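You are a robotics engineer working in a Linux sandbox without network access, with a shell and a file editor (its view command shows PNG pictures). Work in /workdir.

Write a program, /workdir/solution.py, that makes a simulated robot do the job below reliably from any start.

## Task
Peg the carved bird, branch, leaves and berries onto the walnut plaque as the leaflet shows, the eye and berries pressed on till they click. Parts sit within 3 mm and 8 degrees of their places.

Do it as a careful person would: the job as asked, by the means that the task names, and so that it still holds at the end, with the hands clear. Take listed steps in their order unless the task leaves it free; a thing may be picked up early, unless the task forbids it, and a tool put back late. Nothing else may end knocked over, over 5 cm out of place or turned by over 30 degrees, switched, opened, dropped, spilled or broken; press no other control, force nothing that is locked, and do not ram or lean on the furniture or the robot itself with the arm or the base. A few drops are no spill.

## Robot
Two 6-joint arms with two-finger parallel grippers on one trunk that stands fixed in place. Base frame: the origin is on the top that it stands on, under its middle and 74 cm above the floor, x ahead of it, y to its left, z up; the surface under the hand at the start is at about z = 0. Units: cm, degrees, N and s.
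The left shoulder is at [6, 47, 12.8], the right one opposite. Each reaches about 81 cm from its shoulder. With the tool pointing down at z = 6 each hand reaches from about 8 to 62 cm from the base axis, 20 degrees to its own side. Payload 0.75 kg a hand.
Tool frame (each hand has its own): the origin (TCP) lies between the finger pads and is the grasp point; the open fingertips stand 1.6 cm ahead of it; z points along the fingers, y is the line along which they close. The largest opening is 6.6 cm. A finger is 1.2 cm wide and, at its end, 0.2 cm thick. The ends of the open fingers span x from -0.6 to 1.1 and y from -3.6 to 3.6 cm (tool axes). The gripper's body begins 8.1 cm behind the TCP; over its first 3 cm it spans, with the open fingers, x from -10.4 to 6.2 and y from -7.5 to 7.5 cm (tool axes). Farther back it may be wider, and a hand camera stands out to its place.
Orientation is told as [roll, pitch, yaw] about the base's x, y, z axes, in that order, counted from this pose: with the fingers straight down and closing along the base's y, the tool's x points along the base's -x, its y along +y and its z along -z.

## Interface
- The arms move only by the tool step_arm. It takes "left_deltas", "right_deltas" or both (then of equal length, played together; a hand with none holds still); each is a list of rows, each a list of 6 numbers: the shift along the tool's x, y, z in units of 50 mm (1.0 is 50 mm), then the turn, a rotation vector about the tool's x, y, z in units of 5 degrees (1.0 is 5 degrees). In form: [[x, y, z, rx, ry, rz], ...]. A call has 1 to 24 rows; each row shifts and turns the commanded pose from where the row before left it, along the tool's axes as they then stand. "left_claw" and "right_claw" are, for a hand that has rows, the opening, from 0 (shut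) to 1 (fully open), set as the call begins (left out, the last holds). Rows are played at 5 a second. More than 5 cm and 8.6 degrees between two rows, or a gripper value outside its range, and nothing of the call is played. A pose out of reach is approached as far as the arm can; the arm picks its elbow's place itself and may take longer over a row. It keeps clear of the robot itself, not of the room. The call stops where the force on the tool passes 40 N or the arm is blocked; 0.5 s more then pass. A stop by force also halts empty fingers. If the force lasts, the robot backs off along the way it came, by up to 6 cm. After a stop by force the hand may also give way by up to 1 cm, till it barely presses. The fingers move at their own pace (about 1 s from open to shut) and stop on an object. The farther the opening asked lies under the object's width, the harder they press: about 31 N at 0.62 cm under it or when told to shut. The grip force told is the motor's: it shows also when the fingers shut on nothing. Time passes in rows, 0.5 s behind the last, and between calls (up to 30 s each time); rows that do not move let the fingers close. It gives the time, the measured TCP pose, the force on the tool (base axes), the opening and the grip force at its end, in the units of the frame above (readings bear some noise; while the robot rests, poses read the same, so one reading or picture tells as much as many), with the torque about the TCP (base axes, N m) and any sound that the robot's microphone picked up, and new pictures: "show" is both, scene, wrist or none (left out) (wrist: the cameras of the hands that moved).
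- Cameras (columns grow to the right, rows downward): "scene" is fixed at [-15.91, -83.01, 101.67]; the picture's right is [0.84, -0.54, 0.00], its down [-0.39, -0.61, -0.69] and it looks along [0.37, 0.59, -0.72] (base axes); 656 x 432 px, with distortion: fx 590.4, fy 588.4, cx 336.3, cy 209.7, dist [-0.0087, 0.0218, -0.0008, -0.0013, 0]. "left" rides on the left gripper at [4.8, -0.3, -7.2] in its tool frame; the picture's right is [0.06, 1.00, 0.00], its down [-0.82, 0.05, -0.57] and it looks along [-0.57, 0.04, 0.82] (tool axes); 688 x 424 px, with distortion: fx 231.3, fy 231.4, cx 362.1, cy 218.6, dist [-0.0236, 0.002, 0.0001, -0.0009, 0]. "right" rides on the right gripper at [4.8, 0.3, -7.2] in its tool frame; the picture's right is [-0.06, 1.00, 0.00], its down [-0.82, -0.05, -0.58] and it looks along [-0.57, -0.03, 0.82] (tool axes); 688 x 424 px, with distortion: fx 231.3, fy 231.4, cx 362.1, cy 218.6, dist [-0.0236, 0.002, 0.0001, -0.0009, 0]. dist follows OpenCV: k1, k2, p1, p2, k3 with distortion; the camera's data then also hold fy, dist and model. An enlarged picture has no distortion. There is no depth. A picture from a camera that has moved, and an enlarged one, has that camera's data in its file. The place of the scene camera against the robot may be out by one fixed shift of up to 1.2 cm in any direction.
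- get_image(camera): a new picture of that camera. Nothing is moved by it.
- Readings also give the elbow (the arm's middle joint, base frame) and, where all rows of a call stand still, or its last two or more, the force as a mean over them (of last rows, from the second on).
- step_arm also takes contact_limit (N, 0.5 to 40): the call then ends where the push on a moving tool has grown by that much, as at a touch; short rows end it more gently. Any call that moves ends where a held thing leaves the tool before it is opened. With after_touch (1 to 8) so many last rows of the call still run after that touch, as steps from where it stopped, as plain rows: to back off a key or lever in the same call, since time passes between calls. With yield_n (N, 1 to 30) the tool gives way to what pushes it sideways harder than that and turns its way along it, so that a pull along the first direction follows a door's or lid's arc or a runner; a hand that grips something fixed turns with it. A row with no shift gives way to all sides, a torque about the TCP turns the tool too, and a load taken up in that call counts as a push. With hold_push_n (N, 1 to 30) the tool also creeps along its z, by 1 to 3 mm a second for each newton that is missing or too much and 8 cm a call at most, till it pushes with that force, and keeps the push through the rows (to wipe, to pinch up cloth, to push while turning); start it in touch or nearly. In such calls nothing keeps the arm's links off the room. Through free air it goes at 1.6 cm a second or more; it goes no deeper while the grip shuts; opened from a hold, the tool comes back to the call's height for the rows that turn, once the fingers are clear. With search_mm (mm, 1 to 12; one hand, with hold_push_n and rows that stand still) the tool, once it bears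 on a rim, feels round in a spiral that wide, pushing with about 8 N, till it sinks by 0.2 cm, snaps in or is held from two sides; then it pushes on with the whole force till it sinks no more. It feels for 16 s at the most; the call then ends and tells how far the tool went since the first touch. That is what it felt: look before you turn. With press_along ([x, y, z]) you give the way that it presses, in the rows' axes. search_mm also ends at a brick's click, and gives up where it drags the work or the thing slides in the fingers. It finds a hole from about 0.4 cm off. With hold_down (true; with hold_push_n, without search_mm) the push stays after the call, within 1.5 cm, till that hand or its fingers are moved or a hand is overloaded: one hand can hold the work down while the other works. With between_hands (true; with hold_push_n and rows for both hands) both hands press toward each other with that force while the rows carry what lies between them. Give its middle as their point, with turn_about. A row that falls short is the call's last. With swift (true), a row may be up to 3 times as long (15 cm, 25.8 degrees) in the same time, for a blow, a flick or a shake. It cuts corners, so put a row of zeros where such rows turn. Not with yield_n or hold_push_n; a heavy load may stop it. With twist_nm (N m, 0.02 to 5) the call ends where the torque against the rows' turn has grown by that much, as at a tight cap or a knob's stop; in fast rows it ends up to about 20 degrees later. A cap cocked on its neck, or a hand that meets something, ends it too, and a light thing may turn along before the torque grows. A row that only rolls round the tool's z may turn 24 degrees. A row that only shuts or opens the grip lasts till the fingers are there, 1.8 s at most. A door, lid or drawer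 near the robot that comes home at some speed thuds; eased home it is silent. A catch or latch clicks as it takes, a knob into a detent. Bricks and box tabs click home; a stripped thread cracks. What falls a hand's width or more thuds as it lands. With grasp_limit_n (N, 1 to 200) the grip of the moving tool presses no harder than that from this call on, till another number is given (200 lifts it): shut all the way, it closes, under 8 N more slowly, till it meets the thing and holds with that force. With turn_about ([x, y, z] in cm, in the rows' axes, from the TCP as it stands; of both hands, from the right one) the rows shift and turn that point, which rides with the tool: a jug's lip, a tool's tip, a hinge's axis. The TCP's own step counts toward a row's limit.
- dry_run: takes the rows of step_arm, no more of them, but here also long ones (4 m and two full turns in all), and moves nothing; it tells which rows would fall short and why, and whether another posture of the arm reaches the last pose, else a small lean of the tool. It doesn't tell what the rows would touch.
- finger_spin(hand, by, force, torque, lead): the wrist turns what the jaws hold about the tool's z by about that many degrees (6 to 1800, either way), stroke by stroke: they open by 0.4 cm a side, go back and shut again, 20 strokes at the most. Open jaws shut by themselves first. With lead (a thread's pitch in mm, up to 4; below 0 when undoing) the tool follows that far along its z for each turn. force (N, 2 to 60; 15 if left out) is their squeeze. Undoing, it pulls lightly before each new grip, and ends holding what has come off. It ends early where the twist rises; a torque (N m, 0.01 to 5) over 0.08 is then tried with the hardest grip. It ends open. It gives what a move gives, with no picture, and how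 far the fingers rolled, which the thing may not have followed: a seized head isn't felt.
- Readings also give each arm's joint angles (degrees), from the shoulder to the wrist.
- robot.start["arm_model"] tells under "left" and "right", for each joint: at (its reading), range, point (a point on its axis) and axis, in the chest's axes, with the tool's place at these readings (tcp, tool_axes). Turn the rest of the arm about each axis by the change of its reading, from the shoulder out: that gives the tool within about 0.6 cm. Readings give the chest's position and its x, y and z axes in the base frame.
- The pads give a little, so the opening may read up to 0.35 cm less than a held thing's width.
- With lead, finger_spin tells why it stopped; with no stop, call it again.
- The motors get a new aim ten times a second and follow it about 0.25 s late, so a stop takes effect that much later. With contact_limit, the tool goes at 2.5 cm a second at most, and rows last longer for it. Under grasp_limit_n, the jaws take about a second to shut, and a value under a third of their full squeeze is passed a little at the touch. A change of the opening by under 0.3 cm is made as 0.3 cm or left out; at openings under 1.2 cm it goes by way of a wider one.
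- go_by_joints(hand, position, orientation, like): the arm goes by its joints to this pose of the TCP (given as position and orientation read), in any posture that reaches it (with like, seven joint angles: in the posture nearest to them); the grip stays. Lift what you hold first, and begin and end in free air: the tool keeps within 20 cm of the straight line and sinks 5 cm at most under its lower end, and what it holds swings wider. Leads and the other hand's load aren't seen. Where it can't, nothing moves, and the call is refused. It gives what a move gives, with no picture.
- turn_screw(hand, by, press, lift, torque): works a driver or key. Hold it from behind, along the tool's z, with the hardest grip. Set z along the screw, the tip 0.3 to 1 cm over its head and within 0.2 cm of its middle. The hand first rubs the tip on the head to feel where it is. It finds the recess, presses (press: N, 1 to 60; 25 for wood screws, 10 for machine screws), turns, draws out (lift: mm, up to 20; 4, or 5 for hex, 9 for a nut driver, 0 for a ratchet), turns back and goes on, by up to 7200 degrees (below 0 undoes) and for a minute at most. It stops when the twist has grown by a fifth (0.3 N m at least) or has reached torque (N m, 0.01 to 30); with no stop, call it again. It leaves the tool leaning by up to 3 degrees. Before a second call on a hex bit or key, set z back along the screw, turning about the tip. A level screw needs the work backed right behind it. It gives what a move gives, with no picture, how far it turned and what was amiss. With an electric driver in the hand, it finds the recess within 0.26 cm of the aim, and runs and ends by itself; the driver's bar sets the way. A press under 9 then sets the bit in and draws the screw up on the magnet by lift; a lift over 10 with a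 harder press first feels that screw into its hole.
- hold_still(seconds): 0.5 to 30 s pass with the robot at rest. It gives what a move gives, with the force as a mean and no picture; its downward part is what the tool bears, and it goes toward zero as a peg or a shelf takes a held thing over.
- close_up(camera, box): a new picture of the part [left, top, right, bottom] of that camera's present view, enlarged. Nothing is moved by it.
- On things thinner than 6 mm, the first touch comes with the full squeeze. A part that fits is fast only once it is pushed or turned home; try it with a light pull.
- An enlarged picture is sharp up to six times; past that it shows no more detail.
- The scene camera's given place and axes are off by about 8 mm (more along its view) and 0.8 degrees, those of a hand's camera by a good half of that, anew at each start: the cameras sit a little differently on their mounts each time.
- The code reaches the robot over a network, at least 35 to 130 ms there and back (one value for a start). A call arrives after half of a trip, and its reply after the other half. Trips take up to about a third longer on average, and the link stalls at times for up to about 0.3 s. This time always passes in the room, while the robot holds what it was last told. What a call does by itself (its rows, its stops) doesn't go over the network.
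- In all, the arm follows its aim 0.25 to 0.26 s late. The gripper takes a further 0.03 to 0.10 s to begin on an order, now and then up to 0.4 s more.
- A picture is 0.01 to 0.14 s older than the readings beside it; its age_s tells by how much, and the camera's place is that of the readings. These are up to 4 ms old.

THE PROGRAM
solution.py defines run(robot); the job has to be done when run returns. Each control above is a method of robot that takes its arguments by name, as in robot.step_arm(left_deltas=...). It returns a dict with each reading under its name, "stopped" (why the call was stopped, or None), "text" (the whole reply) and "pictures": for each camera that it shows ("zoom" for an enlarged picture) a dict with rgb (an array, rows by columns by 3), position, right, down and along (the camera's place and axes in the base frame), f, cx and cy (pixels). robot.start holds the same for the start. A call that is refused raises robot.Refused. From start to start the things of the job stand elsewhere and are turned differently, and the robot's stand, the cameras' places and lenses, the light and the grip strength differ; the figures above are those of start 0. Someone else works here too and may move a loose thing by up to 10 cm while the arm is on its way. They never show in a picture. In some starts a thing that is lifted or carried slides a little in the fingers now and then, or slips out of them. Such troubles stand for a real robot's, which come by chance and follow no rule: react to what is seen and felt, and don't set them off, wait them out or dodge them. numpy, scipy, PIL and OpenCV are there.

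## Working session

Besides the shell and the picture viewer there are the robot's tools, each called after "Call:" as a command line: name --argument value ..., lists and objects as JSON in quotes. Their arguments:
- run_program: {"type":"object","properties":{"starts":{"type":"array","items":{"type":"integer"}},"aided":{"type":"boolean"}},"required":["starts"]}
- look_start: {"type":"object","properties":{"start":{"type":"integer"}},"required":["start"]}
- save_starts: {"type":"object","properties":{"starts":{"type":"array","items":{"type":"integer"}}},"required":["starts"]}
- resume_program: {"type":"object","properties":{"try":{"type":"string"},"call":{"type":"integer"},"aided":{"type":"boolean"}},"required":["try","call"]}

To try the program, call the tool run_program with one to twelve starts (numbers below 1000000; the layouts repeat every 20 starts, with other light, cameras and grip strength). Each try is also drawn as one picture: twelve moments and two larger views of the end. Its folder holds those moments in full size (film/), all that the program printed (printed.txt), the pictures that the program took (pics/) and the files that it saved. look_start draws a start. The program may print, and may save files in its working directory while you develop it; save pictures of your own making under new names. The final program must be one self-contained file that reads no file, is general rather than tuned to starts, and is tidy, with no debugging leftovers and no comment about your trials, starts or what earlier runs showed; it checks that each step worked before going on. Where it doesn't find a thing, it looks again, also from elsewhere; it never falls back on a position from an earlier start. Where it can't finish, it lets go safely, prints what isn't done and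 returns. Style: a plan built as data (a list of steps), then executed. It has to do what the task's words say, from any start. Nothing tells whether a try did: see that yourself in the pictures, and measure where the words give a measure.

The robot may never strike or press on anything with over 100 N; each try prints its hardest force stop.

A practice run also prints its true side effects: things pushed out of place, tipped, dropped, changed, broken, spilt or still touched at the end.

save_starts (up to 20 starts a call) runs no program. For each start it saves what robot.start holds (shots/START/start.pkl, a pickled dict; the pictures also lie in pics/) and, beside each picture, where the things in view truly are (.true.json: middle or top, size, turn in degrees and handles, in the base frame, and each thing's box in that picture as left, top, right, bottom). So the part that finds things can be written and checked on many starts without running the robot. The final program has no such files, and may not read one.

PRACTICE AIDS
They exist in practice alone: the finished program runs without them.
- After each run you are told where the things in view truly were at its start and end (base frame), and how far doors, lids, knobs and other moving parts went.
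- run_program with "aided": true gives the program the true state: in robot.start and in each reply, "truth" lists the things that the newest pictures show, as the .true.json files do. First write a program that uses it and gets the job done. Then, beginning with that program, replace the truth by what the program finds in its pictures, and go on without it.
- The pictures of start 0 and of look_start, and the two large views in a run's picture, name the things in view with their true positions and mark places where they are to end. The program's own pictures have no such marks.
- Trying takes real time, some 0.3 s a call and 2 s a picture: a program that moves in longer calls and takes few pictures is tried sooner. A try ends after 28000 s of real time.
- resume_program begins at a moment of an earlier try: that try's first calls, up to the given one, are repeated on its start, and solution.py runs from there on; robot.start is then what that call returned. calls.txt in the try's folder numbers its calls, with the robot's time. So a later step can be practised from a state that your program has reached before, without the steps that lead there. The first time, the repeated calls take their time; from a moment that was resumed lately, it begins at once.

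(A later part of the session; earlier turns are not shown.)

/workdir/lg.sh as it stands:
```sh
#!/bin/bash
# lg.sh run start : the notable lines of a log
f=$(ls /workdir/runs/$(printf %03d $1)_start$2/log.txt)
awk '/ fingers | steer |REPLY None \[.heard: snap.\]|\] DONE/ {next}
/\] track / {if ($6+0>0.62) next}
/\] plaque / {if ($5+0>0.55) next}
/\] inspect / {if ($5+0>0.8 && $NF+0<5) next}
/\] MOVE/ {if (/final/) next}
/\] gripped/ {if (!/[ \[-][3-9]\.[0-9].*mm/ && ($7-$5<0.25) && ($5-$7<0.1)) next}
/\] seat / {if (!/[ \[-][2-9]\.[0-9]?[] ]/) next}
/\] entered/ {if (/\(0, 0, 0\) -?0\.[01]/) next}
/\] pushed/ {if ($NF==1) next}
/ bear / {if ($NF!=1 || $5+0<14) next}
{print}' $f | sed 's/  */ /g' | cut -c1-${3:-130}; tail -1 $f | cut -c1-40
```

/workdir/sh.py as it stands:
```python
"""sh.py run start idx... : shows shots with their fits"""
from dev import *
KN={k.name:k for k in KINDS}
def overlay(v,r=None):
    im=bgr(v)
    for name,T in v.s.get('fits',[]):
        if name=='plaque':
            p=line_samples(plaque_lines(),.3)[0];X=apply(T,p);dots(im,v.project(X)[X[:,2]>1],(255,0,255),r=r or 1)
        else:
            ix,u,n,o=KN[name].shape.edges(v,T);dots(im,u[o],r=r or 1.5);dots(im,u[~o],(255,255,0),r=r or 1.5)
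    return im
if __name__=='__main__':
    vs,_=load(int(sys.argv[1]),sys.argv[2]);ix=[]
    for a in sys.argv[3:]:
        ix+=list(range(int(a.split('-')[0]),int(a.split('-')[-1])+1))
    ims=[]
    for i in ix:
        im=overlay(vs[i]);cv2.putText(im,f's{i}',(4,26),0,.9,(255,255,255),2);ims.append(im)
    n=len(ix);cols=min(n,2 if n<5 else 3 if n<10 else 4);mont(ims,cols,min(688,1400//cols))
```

```bash
cd /workdir; for s in 30 31 35 38 20 22 25 27; do echo "== $s snaps $(grep -c 'heard: snap' runs/035_start$s/log.txt) pops $(grep -c pop runs/035_start$s/log.txt)"; ./lg.sh 35 $s 150 | grep -v "survey 0\|seat branch\|set down\|gripped 4\.[89]\|track berry 0.0 \|seat berry 3 .\{0,12\}$\|inspect 0.[89]\|inspect 1"; done
```

```text
== 30 snaps 5 pops 1
[289 s68 313s] REPLY None ['heard: pop'] 
[303 s70 327s] seat eye [ 0.4 -0.1 0.9 -0.8 -2.6 -0.1]
[321 s71 347s] pressed 0.01 [-1.1 2.3 15.7] 180.0
[444 s96 473s] SETBACK the part has slid too far in the fingers
[509 s107 530s] MOVE leaf 4 1.04 right leaf at [ 27.6 -24.1 2. ] yaw 0 tilt 0 [-4.8 -1.1 20.7]mm [-63.5 153.3 8.4]deg 4.16
[524 s108 545s] gripped 2.7 of 2.96 [ 0.6 -0.3 0. ]mm [ 0.1 -0.1 -0.1]deg
[526 s109 547s] track leaf 0.14 [-1.8 -2.1 -0.7]mm [-0.3 -0.3 1.4]deg
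[526 s109 547s] slid? 0.35 [-9.2 -4.2 -2.5]mm [-22.5 24.6 9.7]deg
[528 s110 551s] track leaf 0.14 [-1.8 -2.1 -0.7]mm [-0.3 -0.3 1.5]deg
[528 s110 551s] slid? 0.38 [-2.6 -2.5 -0. ]mm [-3.2 11.9 11.2]deg
[782 s163 787s] seat wing [-0.3 0.5 -1.4 -0. 0. -4.1]
== 31 snaps 4 pops 0
[60 s26 103s] inspect 0.65 branch at [47. 19.1 2.2] yaw 84 tilt 10
[303 s71 346s] track eye 0.61 [-0. 0.6 -0. ]mm [0. 0. 0.2]deg
[345 s78 389s] entered leaf 1 (0, 0, 0) 0.2 [-0.4 0.2 -2. ] [ -7.2 -17.7 10.3]
[438 s98 485s] tight route -64.26
[440 s99 490s] MOVE leaf 4 0.0 right leaf at [ 26.9 -21.2 2. ] yaw 0 tilt 0 [ 0. 3.6 19. ]mm [ 127.3 -127.3 -0. ]deg 6.11
[508 s112 564s] MOVE leaf 5 1.04 right leaf at [ 26.9 -21.2 2. ] yaw 0 tilt 0 [-4.8 -1.1 20.7]mm [-63.5 153.3 8.4]deg 4.16
[520 s113 577s] gripped 2.61 of 2.96 [ 0.3 -0.1 0.5]mm [ 0.3 -0.6 0.1]deg
[522 s114 579s] track leaf 0.25 [ 0.8 0.1 -2.7]mm [-2.3 2.4 -0.2]deg
[522 s114 579s] slid? 0.4 [ 0.2 0.1 -2.6]mm [-5.5 8.7 7.9]deg
[524 s115 583s] track leaf 0.13 [-0.1 -1.2 -0.3]mm [ 0.7 0.6 -3.3]deg
[524 s115 583s] slid? 0.36 [ 0.3 0.6 -2.3]mm [-2.8 10.7 13.3]deg
[724 s168 794s] survey 1 [-23. 20.] 161 berry 32,-4 0.43; berry 25,5 0.30; berry 35,1 0.28; berry 43,-35 0.27
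[726 s169 798s] inspect 0.23 berry at [31.4 -5.4 3.9] yaw -66 tilt 87
[729 s170 804s] inspect 0.26 berry at [27. 6. 3.8] yaw 165 tilt 85
[731 s171 806s] inspect 0.18 berry at [27.1 3.9 3.8] yaw -83 tilt 98
[733 s172 809s] inspect 0.23 berry at [34.7 0.9 5.2] yaw 95 tilt 90
[795 s189 862s] seat wing [-0.9 0.2 -1.5 -0. 0. -4.7]
== 35 snaps 5 pops 1
[117 s35 165s] inspect 0.73 tail at [26.6 37.4 1.7] yaw 121 tilt 28
[163 s44 214s] seat tail [ 0.2 -0.1 0. 0.1 -2.2 0.2]
[338 s72 398s] REPLY stopped in row 1 (left hand): the force on the tool passed its limit at 40 N (the readings are from after the stop); the commande
[338 s72 398s] STOP [] [ 54. 45. 49. 1. 86. 143.] [[54.0, 49.0, 51.0, 1.0, 86.0, 143.0]]
[338 s72 398s] bear 29 [38.94 2.45 5.62] [-10.7 12. -2.8] 1
[338 s72 398s] pressed 0.02 [-10.7 12. -2.8] 180.0
[660 s135 744s] REPLY None ['heard: pop'] 
[701 s144 786s] entered berry 3 (0, 0, 0) 0.55 [-0.8 -0.5 -5.5] [-2.9 -6.9 11. ]
[711 s148 795s] seat berry 3 [-0. 0.2 2.4 -0. -0. -0.2]
[735 s164 811s] seat leaf 3 [ 0. 0.2 2.1 -0. -0. 0. ]
[738 s166 813s] seat leaf 4 [ 0.7 -0.2 2. -1.5 -0.9 0.4]
[741 s168 814s] seat leaf 5 [ 0.6 0.6 2.8 0. -0. -0.1]
== 38 snaps 4 pops 0
[62 s27 111s] track branch 0.0 [-0. -0. 0.]mm [0. 0. 0.]deg
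[62 s27 111s] SETBACK the part was not seen clearly from the hand
[65 s28 114s] inspect 0.42 branch at [42.7 1. 2.4] yaw 92 tilt 91
[67 s29 117s] inspect 0.7 branch at [42.8 -1.5 2.4] yaw -88 tilt 85
[67 s29 117s] SETBACK there is no way to take the part
[70 s30 122s] inspect 0.78 branch at [42.6 -1.9 2.3] yaw 90 tilt 92
[72 s31 125s] inspect 0.54 branch at [42.6 -1.7 2.3] yaw -90 tilt 93
[72 s31 125s] SETBACK there is no way to take the part
[75 s32 129s] inspect 0.47 branch at [42.6 -1.9 2.4] yaw 90 tilt 91
[77 s33 132s] inspect 0.49 branch at [42.6 -1.9 2.4] yaw 90 tilt 91
[79 s34 138s] around branch at [48.4 11.1 2. ] yaw -66 tilt 0 0.65
[79 s34 138s] around branch at [51.4 -1.4 2. ] yaw 84 tilt 0 0.26
[153 s47 215s] slid? 0.78 [-0.6 0.4 0.1]mm [ 3.2 -3.8 -0.1]deg
[219 s59 276s] entered body (0, 0, 0) 0.87 [-0. 1. -8.7] [-7.5 13.3 11.4]
[299 s73 345s] MOVE eye 4.41 left eye at [44.5 20.6 1.7] yaw 0 tilt 0 [ 1.2 3.6 21.9]mm [ 1.6 169.1 -17.8]deg 2.29
[320 s75 365s] slid? 0.81 [-2.7 1.9 9.5]mm [ -4.8 -42.8 6.9]deg
[408 s86 451s] REPLY stopped in row 1 (left hand): the force on the tool passed its limit at 40 N (the readings are from after the stop); the commande
[408 s86 451s] STOP [] [ 55. 47. 46. -3. 85. 144.] [[55.0, 51.0, 48.0, -3.0, 85.0, 144.0]]
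[408 s86 451s] bear 26 [39.16 1.27 5.69] [-3.6 4.9 -1.3] 1
[408 s86 451s] pressed 0.09 [-3.6 4.9 -1.3] 180.0
[550 s113 592s] entered leaf 3 (0, 0, 0) -0.24 [ 1.2 -0.1 2.4] [ 4.6 -2. 15.1]
[558 s116 599s] MOVE leaf 4 0.0 right leaf at [ 27.1 -21.9 2. ] yaw 0 tilt 0 [ 0. 3.6 19. ]mm [ 127.3 -127.3 -0. ]deg 6.11
[633 s129 673s] MOVE leaf 5 2.64 right leaf at [ 26.7 -21.2 2.3] yaw -150 tilt 100 [ 0. 11.1 -5.6]mm [ 31.3 31.3 -86. ]deg 6.11
[664 s133 716s] MOVE leaf 5 5.06 right leaf at [ 27.1 -21.9 2. ] yaw -150 tilt 0 [-0.6 9.2 21. ]mm [ 96.8 103.8 -40.1]deg 6.1
[898 s180 940s] seat wing [-0.8 0.9 -0.9 -0. 0. -3.8]
== 20 snaps 4 pops 0
[116 s35 163s] MOVE tail 5.85 left tail at [31.5 27.7 2.5] yaw 0 tilt 90 [ 2.3 10. -4.5]mm [ 33.9 -41.8 72.7]deg 6.23
[119 s36 172s] track tail 0.52 [-0.5 -0.3 0.5]mm [0.1 0.1 0.4]deg
[132 s37 185s] track tail 0.32 [-1.1 0.1 -0.3]mm [-0.1 -0.2 0.2]deg
[132 s37 185s] slid? 0.38 [-0.7 2.6 -0.7]mm [0.5 0.3 3. ]deg
[146 s39 205s] inspect 0.76 tail at [31.5 27.6 2.5] yaw 0 tilt 88
[148 s40 207s] MOVE tail 4.6 left tail at [31.6 28.4 2.2] yaw 120 tilt 10 [ 4. 14.4 14.7]mm [ 81.4 -108.1 38. ]deg 6.15
[150 s41 210s] MOVE tail 5.1 left tail at [31.6 28.4 2.2] yaw 120 tilt 10 [ 3.5 12.7 12.8]mm [ 84.3 -111.9 34.9]deg 6.14
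[199 s47 268s] track tail 0.61 [2.2 0.1 1.4]mm [ 0. 1. -0.6]deg
[199 s47 268s] slid? 0.83 [-0.2 -0.2 -0.7]mm [-0. -0.9 -0.2]deg
[221 s51 286s] entered tail (0, 0, 0) 0.83 [-0.6 0.2 -8.3] [-2.3 5.2 13.2]
[400 s83 469s] pressed -0.01 [-14. 17. 10.6] 180.0
[502 s101 571s] entered leaf 2 (0, 0, 0) 0.83 [-1.6 -1.5 -8.3] [-6.5 -9. 10.5]
== 22 snaps 4 pops 0
[140 s41 196s] entered tail (0, 0, 0) 0.62 [ 1.8 1.1 -6.2] [-1.8 4.8 13. ]
[143 s42 199s] track tail 0.38 [-0.5 0.3 1.5]mm [-0.1 9. -1.4]deg
[143 s42 199s] slid? 0.72 [0.5 0.4 4.3]mm [-0.1 19.7 -0.7]deg
[144 s43 199s] SETBACK the part has slid too far in the fingers
[193 s51 248s] entered tail (0, 0, 0) 0.46 [ 1.2 -0.1 -4.6] [-9.3 20.7 11. ]
[196 s52 251s] track tail 0.36 [-0.5 0.3 3.9]mm [-0.2 10.8 -2. ]deg
[196 s52 251s] slid? 0.73 [1.5 0.4 5.1]mm [-0.4 20.2 -0.9]deg
[197 s53 251s] SETBACK the part has slid too far in the fingers
[247 s61 304s] entered tail (0, 0, 0) 0.71 [-0.7 -0.1 -7.1] [ 0.4 1.7 17.6]
[251 s63 307s] SETBACK the part has slid too far in the fingers
[472 s101 536s] pressed -0.03 [ 3.5 -4.5 17.1] 180.0
[622 s131 701s] MOVE leaf 4 2.71 right leaf at [ 26.3 -21.8 2.3] yaw 90 tilt 100 [ 0. -5.4 -9.7]mm [-27.4 -27.4 -86.9]deg 6.11
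[655 s135 742s] inspect 0.79 leaf at [ 26.3 -21.5 2.3] yaw 90 tilt 89
[657 s136 744s] MOVE leaf 4 5.01 right leaf at [ 27. -21.8 2. ] yaw -150 tilt 0 [-0.6 -9.2 21. ]mm [-96.8 103.8 40.1]deg 6.1
[660 s137 751s] MOVE leaf 4 9.74 right leaf at [ 27. -21.7 2.1] yaw 30 tilt 10 [-1.4 -9.9 16.6]mm [-83.2 95.7 48.1]deg 5.56
[677 s138 768s] gripped 4.79 of 4.86 [-0.5 -0.9 1.9]mm [0.2 0.3 0.1]deg
== 25 snaps 4 pops 0
[62 s27 114s] track branch 0.0 [-0. 0.3 0.1]mm [-0. 0. -0.3]deg
[62 s27 114s] SETBACK the part was not seen clearly from the hand
[65 s28 117s] inspect 0.41 branch at [52.5 -2.5 2.5] yaw -91 tilt 75
[67 s29 120s] inspect 0.51 branch at [43.4 -1.6 2.4] yaw -90 tilt 90
[69 s30 123s] around branch at [49.8 -9.9 2. ] yaw 96 tilt 0 0.79
[69 s30 123s] around branch at [43.6 1.1 2. ] yaw 84 tilt 0 0.37
[72 s31 130s] MOVE branch 2.18 right branch at [ 45.5 -22.4 1.9] yaw 90 tilt 0 [12.9 1.4 18.9]mm [175. -23. 23.]deg 3.19
[458 s107 564s] MOVE leaf 4 2.64 right leaf at [ 28.1 -27.4 2.3] yaw -150 tilt 100 [ 0. -11.1 -5.6]mm [-31.3 31.3 86. ]deg 6.11
[487 s111 602s] MOVE leaf 4 7.28 right leaf at [ 27.8 -26.8 2.1] yaw -120 tilt 10 [ -1.8 -12.6 11.7]mm [-98. -85.2 -56.6]deg 6.06
[501 s112 623s] gripped 4.76 of 4.86 [0.2 0.5 1.9]mm [-0.3 -0.6 -0.1]deg
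[549 s121 674s] entered leaf 4 (0, 0, 0) 0.29 [ 0.4 0.4 -2.9] [-3.2 -2.9 5.2]
[587 s126 708s] MOVE leaf 5 0.0 right leaf at [ 27.7 -21.8 2. ] yaw 0 tilt 0 [ 0. 3.6 19. ]mm [ 127.3 -127.3 -0. ]deg 6.11
[807 s175 939s] seat eye [-0.2 -0.1 -2.2 -1. 0.7 2.2]
== 27 snaps 4 pops 0
[161 s41 200s] entered tail (0, 0, 0) 0.86 [-0.6 1.7 -8.6] [-2.8 6.5 12.9]
[199 s48 238s] tight route -73.67
[218 s52 254s] entered body (0, 0, 0) 0.4 [ 0. 0.3 -4. ] [-14.1 17.5 12. ]
[367 s75 392s] bear 14 [38.35 1.58 5.6 ] [-15. 19.9 13.2] 1
[367 s75 392s] pressed -0.0 [-15. 19.9 13.2] 180.0
[682 s132 698s] inspect 0.56 berry at [ 56.1 -27.2 0.9] yaw -68 tilt 89
[684 s133 700s] inspect 0.4 berry at [ 56.1 -27.1 0.9] yaw -68 tilt 90
[686 s134 701s] around berry at [ 56.2 -27.1 0.8] yaw 0 tilt 0 0.73
[688 s135 703s] MOVE berry 2 2.25 right berry at [ 44.1 -26.8 2.1] yaw 60 tilt 10 [ 0. 14.4 12.9]mm [ 94.2 -94.2 49. ]deg 2.8
[754 s145 776s] entered berry 2 (0, 0, 0) 0.25 [-1.3 -0.6 -2.5] [ -8.8 -12.9 8.7]
[762 s147 784s] seat berry 2 [ 0.3 -0.1 2.4 -0. -0. 0.3]
[777 s148 798s] pressed 0.07 [6.7 9.8 7. ] 180.0
```

```bash
cd /workdir && awk '/^\[(6[0-9][0-9]|70[0-9]|71[0-2]) /' runs/035_start35/log.txt | sed 's/  */ /g' | cut -c1-140; sed -n 652,662p runs/035_start35/calls.txt; python sh.py 35 35 131-137 148 149
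```

```text
[600 s122 684s] track berry 0.95 [ 0.5 -0.2 0. ]mm [-0.2 -0. 0.9]deg
[602 s123 688s] track berry 0.92 [-0. 0. -0.1]mm [ 0.1 -0. -0.7]deg
[603 s124 688s] plaque 0.83 [ 1.2 -1.2 0.4]mm [0.3 0.1 0.1]deg
[605 s125 690s] track berry 0.87 [0. 0. 0.]mm [ 0.1 -0. -0.8]deg
[606 s126 690s] plaque 0.8 [ 0.9 -1.6 0. ]mm [0.1 0.1 0. ]deg
[618 s126 701s] REPLY None ['heard: snap'] 
[618 s126 701s] bear 4 [26.23 5.34 2.96] [ -6.3 -17.2 3.1] 1
[618 s126 701s] entered berry 1 (0, 0, 0) -0.04 [-0.6 0.3 0.4] [ -6.3 -17.2 3.1]
[623 s127 706s] plaque 0.92 [ 1.1 -1.3 -0.6]mm [0.3 0.1 0.3]deg
[624 s128 706s] track berry 0.96 [-0.1 0.2 1. ]mm [ 0. -0. -0.1]deg
[624 s128 706s] seat berry 1 [ 0.5 0.2 1. 0. -0. -0.1]
[624 s128 706s] DONE berry 1
[626 s129 711s] inspect 1.0 berry at [ 41.6 -33.1 2.3] yaw 0 tilt 0
[626 s129 711s] MOVE berry 2 0.0 right final [ 3.6 0. 19. ]mm [ 0. 180. 0.]deg 2.8
[628 s130 714s] track berry 0.91 [-0.4 -0.1 -0.8]mm [ 0. -0. 0.5]deg
[642 s130 727s] gripped 1.49 of 1.6 [0. 0.8 0.7]mm [-0.3 0.6 0.3]deg
[644 s131 729s] track berry 0.94 [-0.1 -0.1 -0.2]mm [ 0. -0.6 -0. ]deg
[646 s132 732s] track berry 0.86 [-0. 0. 0.]mm [-0. 0. -0.4]deg
[647 s133 732s] plaque 0.77 [ 0.2 -1. 0.6]mm [-0. -0. 0.2]deg
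[649 s134 734s] track berry 0.92 [-0. -0. 0.1]mm [0. 0. 0.4]deg
[650 s135 734s] plaque 0.78 [ 0.3 -0.7 0.9]mm [-0.1 0.1 0.1]deg
[657 s135 740s] bear 4 [34.52 -4.25 3.7 ] [ -9. -11.3 7.3] 0
[658 s135 741s] bear 8 [34.38 -4.3 2.98] [ -7.8 -11.1 5.9] 0
[658 s135 741s] entered berry 2 (0, 0, 0) -0.1 [-0.3 0.2 1. ] [ -7.8 -11.1 5.9]
[659 s135 742s] REPLY None ['heard: snap'] 
[659 s135 742s] bear 11 [34.39 -4.3 2.93] [ -7.5 -11. 14.5] 1
[660 s135 744s] REPLY None ['heard: pop'] 
[661 s135 745s] REPLY None ['heard: snap'] 
[664 s136 748s] plaque 0.84 [-1.3 -0.6 -0. ]mm [-0.2 0. 0.3]deg
[665 s137 748s] track berry 0.92 [-0.2 0.2 1.3]mm [-0. -0. 0.5]deg
[665 s137 748s] seat berry 2 [ 0.3 0.2 1.3 -0. -0. 0.5]
[665 s137 748s] DONE berry 2
[667 s138 753s] inspect 0.98 berry at [ 51.6 -29.3 2.3] yaw 0 tilt 0
[667 s138 753s] MOVE berry 3 0.0 right final [ 3.6 0. 19. ]mm [ 0. 180. 0.]deg 2.8
[669 s139 756s] track berry 0.66 [-1. -0.1 -1.6]mm [-0. -0. 0.8]deg
[682 s139 769s] gripped 1.49 of 1.6 [ 0.9 -0.6 0.2]mm [ 0.3 0.8 -0.1]deg
[684 s140 771s] track berry 0.76 [ 0.3 -0. 0.3]mm [-0. -0.5 -0.7]deg
[686 s141 775s] track berry 0.88 [-0. 0. 0.2]mm [-0. 0. -1.7]deg
[687 s142 775s] plaque 0.82 [-0.5 -0.6 0.5]mm [ 0.2 -0. 0.3]deg
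[689 s143 777s] track berry 0.91 [-0. -0. 0.]mm [0. 0. 0.2]deg
[690 s144 777s] plaque 0.86 [-0.9 -0.6 1. ]mm [ 0.1 -0.2 0.2]deg
[700 s144 785s] bear 4 [31.02 -4.76 3.84] [-6.2 -9.9 9.3] 0
[701 s144 786s] bear 8 [31.05 -4.83 3.66] [-2.9 -6.9 11. ] 0
[701 s144 786s] entered berry 3 (0, 0, 0) 0.55 [-0.8 -0.5 -5.5] [-2.9 -6.9 11. ]
[702 s144 788s] REPLY None ['heard: snap'] 
[704 s145 789s] track berry 0.97 [-0.2 0. 2. ]mm [0. 0.2 1.6]deg
[705 s146 789s] plaque 0.78 [ 0.6 -0.8 5.9]mm [-0.5 -1.8 0. ]deg
[705 s146 789s] entered berry 3 (0, 0, 0) 0.1 [ 0.4 0. -1. ] [12.2 19.7 -8.5]
[710 s147 795s] plaque 0.79 [ 0.8 -0.4 3.4]mm [ 0. -1. 0.2]deg
[711 s148 795s] track berry 0.93 [-0.9 0.3 2.4]mm [-0. -0. -0.2]deg
[711 s148 795s] seat berry 3 [-0. 0.2 2.4 -0. -0. -0.2]
[711 s148 795s] DONE berry 3
652 737.6 s step_arm
653 738.6 s step_arm
654 739.4 s step_arm
655 740.2 s step_arm
656 741.1 s step_arm
657 742.3 s step_arm
658 743.5 s step_arm
659 744.6 s step_arm
660 746.8 s step_arm
661 748.2 s step_arm
662 748.3 s close_up
```

```bash
cd /workdir && wc -l src/* && cat src/85_skills.py
```

```text
    94 src/10_geometry.py
    26 src/20_plaque_data.py
   184 src/30_view.py
    40 src/35_fingers.py
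    90 src/40_shape.py
    72 src/42_kinds.py
   215 src/44_track.py
    74 src/50_arm.py
   209 src/55_servo.py
    72 src/60_calibration.py
   175 src/70_bench.py
   249 src/75_grips.py
   211 src/80_worker.py
   313 src/85_skills.py
    60 src/90_run.py
  2084 total


# --------------------------------------------------------------------------------- handling parts

# Weights, in the tool's axes, for fitting a part that sits fast between the fingers and one that has slid.
HELD_FAST = np.diag(1 / np.r_[0.3, 0.3, 0.015, np.radians([0.05, 0.1, 5])] ** 2)
HELD_SLID = np.diag(1 / np.r_[0.3, 0.3, 0.3, np.radians([0.1, 5, 5])] ** 2)
# Where the hand aims, beside the place that it sees, in its successive goes at a peg: tool x, tool y and yaw.
PEG_TRIALS = [(0, 0, 0), (0, 0, 0), (0.11, 0, 2), (-0.11, 0, -2), (0, 0.1, -2), (0, -0.1, 2),
              (0.22, 0, 0), (-0.22, 0, 0)]
# The pushes, in turn, that seat a part, that click home a held one, and that click home one under the fingertips.
SEATING, CLICKING, PRESSING = (4, 8), (11, 14), (4, 8, 11, 14, 17, 20, 23, 26, 29)
SQUEEZE_TO_MOVE, SQUEEZE_TO_PEG = 12, 200


@dataclass
class Hold:
    """A part between an arm's fingers, posed in the tool's frame."""
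    arm: Arm
    part: Part
    pose: np.ndarray
    grip: Grip

    @property
    def kind(self):
        return self.part.kind

    @property
    def lost(self):
        return self.arm.opening < 0.5 * min(self.grip.width, 1.6)

    @property
    def hull(self):
        return hand_hull(round(self.grip.width, 1))


def check_hold(worker, hold):
    """See how the part now sits between the fingers; tells whether it was seen."""
    arm, kind = hold.arm, hold.kind
    if hold.lost:
        raise Setback("the part is not between the fingers")
    frame = np.kron(np.eye(2), hold.pose[:3, :3])
    weights = [frame.T @ weight @ frame for weight in (HELD_FAST, HELD_SLID)]
    T, score, view = worker.track(arm, kind, arm.tool @ hold.pose, *weights)
    if score < 0.65:
        slides = [shift(x, 0, z) @ about(FINGERTIP - 0.4 * UP, [0, pitch * DEG, 0])
                  for x, z, pitch in product((-0.5, 0, 0.5), (-0.3, 0, 0.4), range(-36, 37, 18))]
        slides += [about(FINGERTIP, UP * yaw * DEG) for yaw in (-22, -15, -8, 8, 15, 22)]
        fits = [fit_part(view, kind, arm.fingers @ slide @ hold.pose, LEANING, FAR_REACHES[1:]) for slide in slides]
        seen, better = max(fits, key=lambda fit: fit[1])
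        log('slid?', better, tw(inv(hold.pose) @ inv(arm.fingers) @ seen))  #DEV
        if better > score + 0.2:
            T, score = view.camera @ seen, better
            mark(view, kind, seen)  #DEV
    if score > 0.45:
        hold.pose = inv(arm.tool) @ T
    return score > 0.45


def is_slight(change):
    return np.linalg.norm(change[:3, 3]) < 0.3 and np.linalg.norm(twist(change)[3:]) < 6 * DEG


def come_over(worker, part, step):
    """Choose a move, bring the hand over the part and see it from there; gives the move."""
    TAG[0] = 'over'  #DEV
    for attempt in range(3):
        planner = Planner(worker.arms, worker.bench, part, step)
        move = planner.next_move()
        if move is None:
            part.urgent, part.score = False, 0.9 * part.score
            raise Setback("there is no way to take the part")
        log('MOVE', step.name, move.cost, move.arm.side, 'final' if move.final else where(step.kind, move.end), tw(move.grip.tool), move.grip.opening)  #DEV
        worker.use(move.arm)
        worker.fly(move.arm, shift(0, 0, 3.5) @ move.start @ move.grip.tool)
        level = abs(move.start[2, 2]) > 0.999 or part.kind.round
        weights = (ON_SIDE,) * 2 if on_side(part.kind, move.start) else (LEVEL if level else LEANING, LEANING)
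        seen, score, _ = worker.track(move.arm, part.kind, part.pose @ inv(planner.start) @ move.start, *weights)
        if score < 0.45:
            break
        part.pose = seen = levelled(part.kind, seen) if level else seen
        start = worker.bench.on_floor(part.kind, seen)
        if is_slight(inv(move.start) @ start) or (attempt or part.kind.round) and strain(
                move.arm, start @ move.grip.tool, move.grip.hull, planner.heights) < np.inf:
            worker.bench.tried.append(start @ move.grip.tool)
            move.start = seen
            return move
    worker.bench.tried.append(move.start @ move.grip.tool)
    raise Setback("the part was not seen clearly from the hand")


def pick(worker, part, move):
    """Take the part and lift it a little."""
    TAG[0] = 'pick'  #DEV
    arm, grip = move.arm, move.grip
    goal = move.start @ grip.tool
    part.urgent = True
    arm.set_opening(grip.opening)
    arm.go(shift(*2.2 * approach(goal)) @ goal, 1.0)
    arm.centre(goal, FINGERTIP, 0.12)
    arm.lower(goal, FINGERTIP, 0.4, 5)
    arm.centre(goal, FINGERTIP, 0.15)
    if arm.lower(goal, FINGERTIP, -0.15 * on_side(part.kind, move.start), 5, slack=0.1) > 0.4:
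        raise Setback("the fingers met something beside the part")
    arm.set_opening(0, SQUEEZE_TO_PEG if move.final else SQUEEZE_TO_MOVE)
    log('gripped', arm.opening, 'of', grip.width, tw(inv(goal) @ arm.tool))  #DEV
    held = inv(arm.tool) @ move.start
    held[1, 3] = inv(grip.tool)[1, 3]
    worker.hold = hold = Hold(arm, part, held, grip)
    arm.go(shift(0, 0, 2.5) @ arm.tool, 1.0)
    check_hold(worker, hold)
    return hold


def let_go(worker, arm):
    arm.ease()
    arm.set_opening(arm.opening + 2 * FINGER_ROOMS[0])
    worker.hold = None
    arm.go(shift(0, 0, 3.5) @ arm.tool, 1.0)
    arm.set_opening(WIDEST)


def carry(worker, hold, T):
    worker.fly(hold.arm, T @ inv(hold.pose), apply(hold.pose, hold.kind.shape.corners), hold.part)


def set_down(worker, hold, spot, hand):
    """Lay the held part on this spot of the mat, with the hand turned so."""
    def end():
        return resting(hold.kind, lift(spot[:2], MAT_TOP), hand @ hold.pose[:3, :3])

    TAG[0] = 'down'  #DEV
    carry(worker, hold, shift(0, 0, 2.5) @ end())
    check_hold(worker, hold)
    arm, goal = hold.arm, end() @ inv(hold.pose)
    arm.go(shift(0, 0, 1.2) @ goal, 1.0)
    arm.lower(goal, hold.pose[:3, 3], -0.25, 2.5)
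    log('set down', arm.height_over(goal, hold.pose[:3, 3]), arm.force)  #DEV
    hold.part.pose = arm.tool @ hold.pose
    let_go(worker, arm)


def put_aside(worker, hold):
    """Lay the held part on a free spot of the mat, with the hand leaning as it does now."""
    arm, planner = hold.arm, Planner(worker.arms, worker.bench, hold.part)
    for spot, yaw in product(planner.spots(), np.radians([0, 45, -45, 90, -90, 135, -135, 180])):
        hand = turn([0, 0, yaw]) @ arm.tool[:3, :3]
        end = resting(hold.kind, spot, hand @ hold.pose[:3, :3])
        tool = shift(0, 0, 0.6) @ end @ inv(hold.pose)
        if planner.is_free(end) and strain(arm, tool, hold.hull, planner.heights) < np.inf:
            return set_down(worker, hold, spot, hand)
    raise Failure("there is no room to lay the part down")


def aim_at_peg(worker, hold, step, place):
    """The tool's pose that seats the held part, from a fresh look at the part and the plaque."""
    if not check_hold(worker, hold):
        raise Setback("the part was not seen between the fingers")
    goal = worker.locate_plaque(hold.arm, hold) @ place @ inv(hold.pose)
    heights = worker.bench.heights(hold.part, step)
    slid = not is_slight(hold.grip.tool @ hold.pose)
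    if slid and strain(hold.arm, shift(0, 0, 0.25) @ goal, hold.hull, heights) == np.inf:
        raise Setback("the part has slid too far in the fingers")
    return goal


def peg(worker, hold, step, place):
    """Set the held part on its peg and push it home."""
    TAG[0] = 'peg'  #DEV
    arm, clicks = hold.arm, hold.arm.clicks
    carry(worker, hold, shift(0, 0, step.peg + 2.5) @ worker.bench.plaque @ place)
    goal = aim_at_peg(worker, hold, step, place)
    for x, y, yaw in PEG_TRIALS:
        arm.go(shift(0, 0, step.peg + 1.0) @ goal, 1.0)
        goal = aim_at_peg(worker, hold, step, place)
        point = apply(hold.pose, lift(np.mean(step.kind.holes, 0), 0))
        aside = lift(goal[:2, :2] @ [x, y], 0)
        aim = shift(*aside) @ about(apply(goal, point), UP * yaw * DEG * (len(step.kind.holes) == 1)) @ goal
        arm.lower(aim, point, step.peg + 0.25, 4)
        arm.centre(aim, point, 0.05)
        arm.lower(aim, point, step.peg - 0.2, 3)
        arm.lower(aim, point, 0.05, 3, slack=0.12)
        if arm.clicks == clicks:
            arm.bear_down(point, SEATING)
        left = arm.height_over(aim, point)
        log('entered', step.name, (x, y, yaw), left, np.round((apply(goal, point) - apply(arm.tool, point)) * 10, 1), arm.force)  #DEV
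        if arm.clicks > clicks or left < (0.55 * step.peg if step.click else 0.25):
            if step.click and arm.clicks == clicks:
                arm.bear_down(point, CLICKING)
            hold.part.pose = worker.bench.plaque @ place
            return let_go(worker, arm)
        arm.ease()
    raise Setback("the part would not go onto its peg")


def press(worker, step, T):
    """Press the part at this seat down onto its peg with the shut fingertips; tells whether it was felt to be down."""
    TAG[0] = 'press'  #DEV
    top = apply(T, [*np.mean(step.kind.holes, 0), step.kind.shape.size[2]])
    heights = worker.bench.heights(covering=step)
    tools = [hand_pose(top, yaw * DEG, lean * DEG) @ shift(*-FINGERTIP)
             for lean, yaw in product((0, 15, -15), range(0, 360, 30))]
    options = [(strain(arm, shift(0, 0, 0.6) @ tool, hand_hull(0), heights) + 600 * (1 + tool[2, 2]), arm, tool)
               for arm, tool in product(worker.arms_for(top), tools)]
    cost, arm, goal = min(options, key=lambda option: option[0])
    if cost == np.inf:
        raise Setback("the part cannot be pressed")
    worker.use(arm)
    worker.fly(arm, shift(0, 0, 3.5) @ goal)
    seen, score, view = worker.track(arm, step.kind, T, LEVEL, LEANING)
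    if score > 0.45:
        goal = shift(*view.toward(apply(seen @ inv(T), top), top[2]) - top) @ goal
    clicks = arm.clicks
    arm.set_opening(0)
    arm.lower(goal, FINGERTIP, step.peg + 0.3, 4)
    arm.centre(goal, FINGERTIP, 0.08)
    arm.lower(goal, FINGERTIP, 0.1, 3, slack=0.05)
    if arm.clicks == clicks:
        arm.bear_down(FINGERTIP, PRESSING if step.click else SEATING)
    left = arm.height_over(goal, FINGERTIP)
    log('pressed', left, arm.force, tilt_of(goal) / DEG)  #DEV
    arm.ease()
    arm.go(shift(0, 0, 3.5) @ arm.tool, 1.0)
    arm.set_opening(WIDEST)
    return left < 0.25


def seat_error(worker, step, place):
    """How the step's part sits, as a twist from its place; None where the busy arm's camera does not see it there.

    The sideways error is the one that the part has if it is down: a view from above tells little of its height.
    """
    TAG[0] = 'verify'  #DEV
    plaque, placed = worker.locate_plaque(worker.busy), worker.bench.placed
    others = [Part(part.kind, plaque @ part.pose) for name, part in placed.items() if name not in (step.name, step.on)]
    T, score, view = worker.track(worker.busy, step.kind, plaque @ place, LEVEL, LEANING, others)
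    seen, due = (apply(where, step.kind.shape.middle) for where in (T, plaque @ place))
    error = twist(inv(plaque @ place) @ shift(*view.toward(seen, due[2]) - seen) @ T)
    error[2] = seen[2] - due[2]
    log('seat', step.name, np.round(error / np.repeat([.1, DEG], 3), 1))  #DEV
    return error if score > 0.4 else None


def settle(worker, step, part, place, clicks, felt_down):
    """Make sure that the part sits home on its peg, pressing it where it does not; tells whether it does."""
    for presses in range(4):
        error = seat_error(worker, step, place)
        if error is None or np.hypot(*error[:2]) > 0.45 or np.linalg.norm(error[3:5]) > 15 * DEG:
            return False
        home = felt_down and error[2] < 0.55 and np.hypot(*error[:2]) < 0.25
        if worker.clicks > clicks if step.click else home:
            log('DONE', step.name)  #DEV
            worker.bench.loose.remove(part)
            worker.bench.placed[step.name] = Part(step.kind, place @ flat_pose(*error[:2], 0, error[5]))
            return True
        if presses < 3:
            felt_down = press(worker, step, worker.bench.plaque @ place)
    return False


def recover(worker):
    """Leave the busy hand empty, open and clear of the bench."""
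    TAG[0] = 'recover'  #DEV
    for _ in range(3):
        try:
            arm, hold = worker.busy, worker.hold
            if hold:
                arm.set_opening(0)
                hold.part.pose = arm.tool @ hold.pose
                hold.part.pose[2, 3] += worker.bench.floor(hold.part.middle) + 0.7 - hold.part.middle[2]
            if hold and not hold.lost:
                put_aside(worker, hold)
            else:
                worker.hold = None
                if room_below(worker.bench.heights(), arm.tool, hand_hull(WIDEST)) < 1:
                    arm.go(shift(0, 0, 2.5) @ arm.tool, 1.0)
                arm.set_opening(WIDEST)
            return
        except Setback:
            log('RECOVER FAILED', sys.exc_info()[1])  #DEV
            continue
    raise Failure("the hand cannot get clear")


def fit_step(worker, step):
    """Bring one part to its place, trying again after setbacks."""
    bench, clicks = worker.bench, worker.clicks
    for _ in range(16):
        try:
            if bench.plaque_lost:
                worker.find_plaque()
            part, place = worker.find(step.kind), bench.place_of(step)
            off = inv(bench.plaque @ place) @ part.pose
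            aligned = tilt_of(off) < 12 * DEG and (step.kind.round or abs(yaw_of(off)) < 8 * DEG)
            if aligned and np.hypot(*off[:2, 3]) < 0.35:
                if settle(worker, step, part, place @ flat_pose(0, 0, 0, yaw_of(off) * step.kind.round), clicks, False):
                    return
                if worker.clicks > clicks:
                    continue
            move = come_over(worker, part, step)
            hold = pick(worker, part, move)
            if move.final:
                place = inv(bench.plaque) @ move.end
                peg(worker, hold, step, place)
                if settle(worker, step, part, place, clicks, True):
                    return
                log('NOT IN PLACE')  #DEV
            else:
                set_down(worker, hold, move.end[:3, 3], (move.end @ move.grip.tool)[:3, :3])
        except Setback:
            log('SETBACK', sys.exc_info()[1])  #DEV
            recover(worker)
    raise Failure("there were too many setbacks")
```

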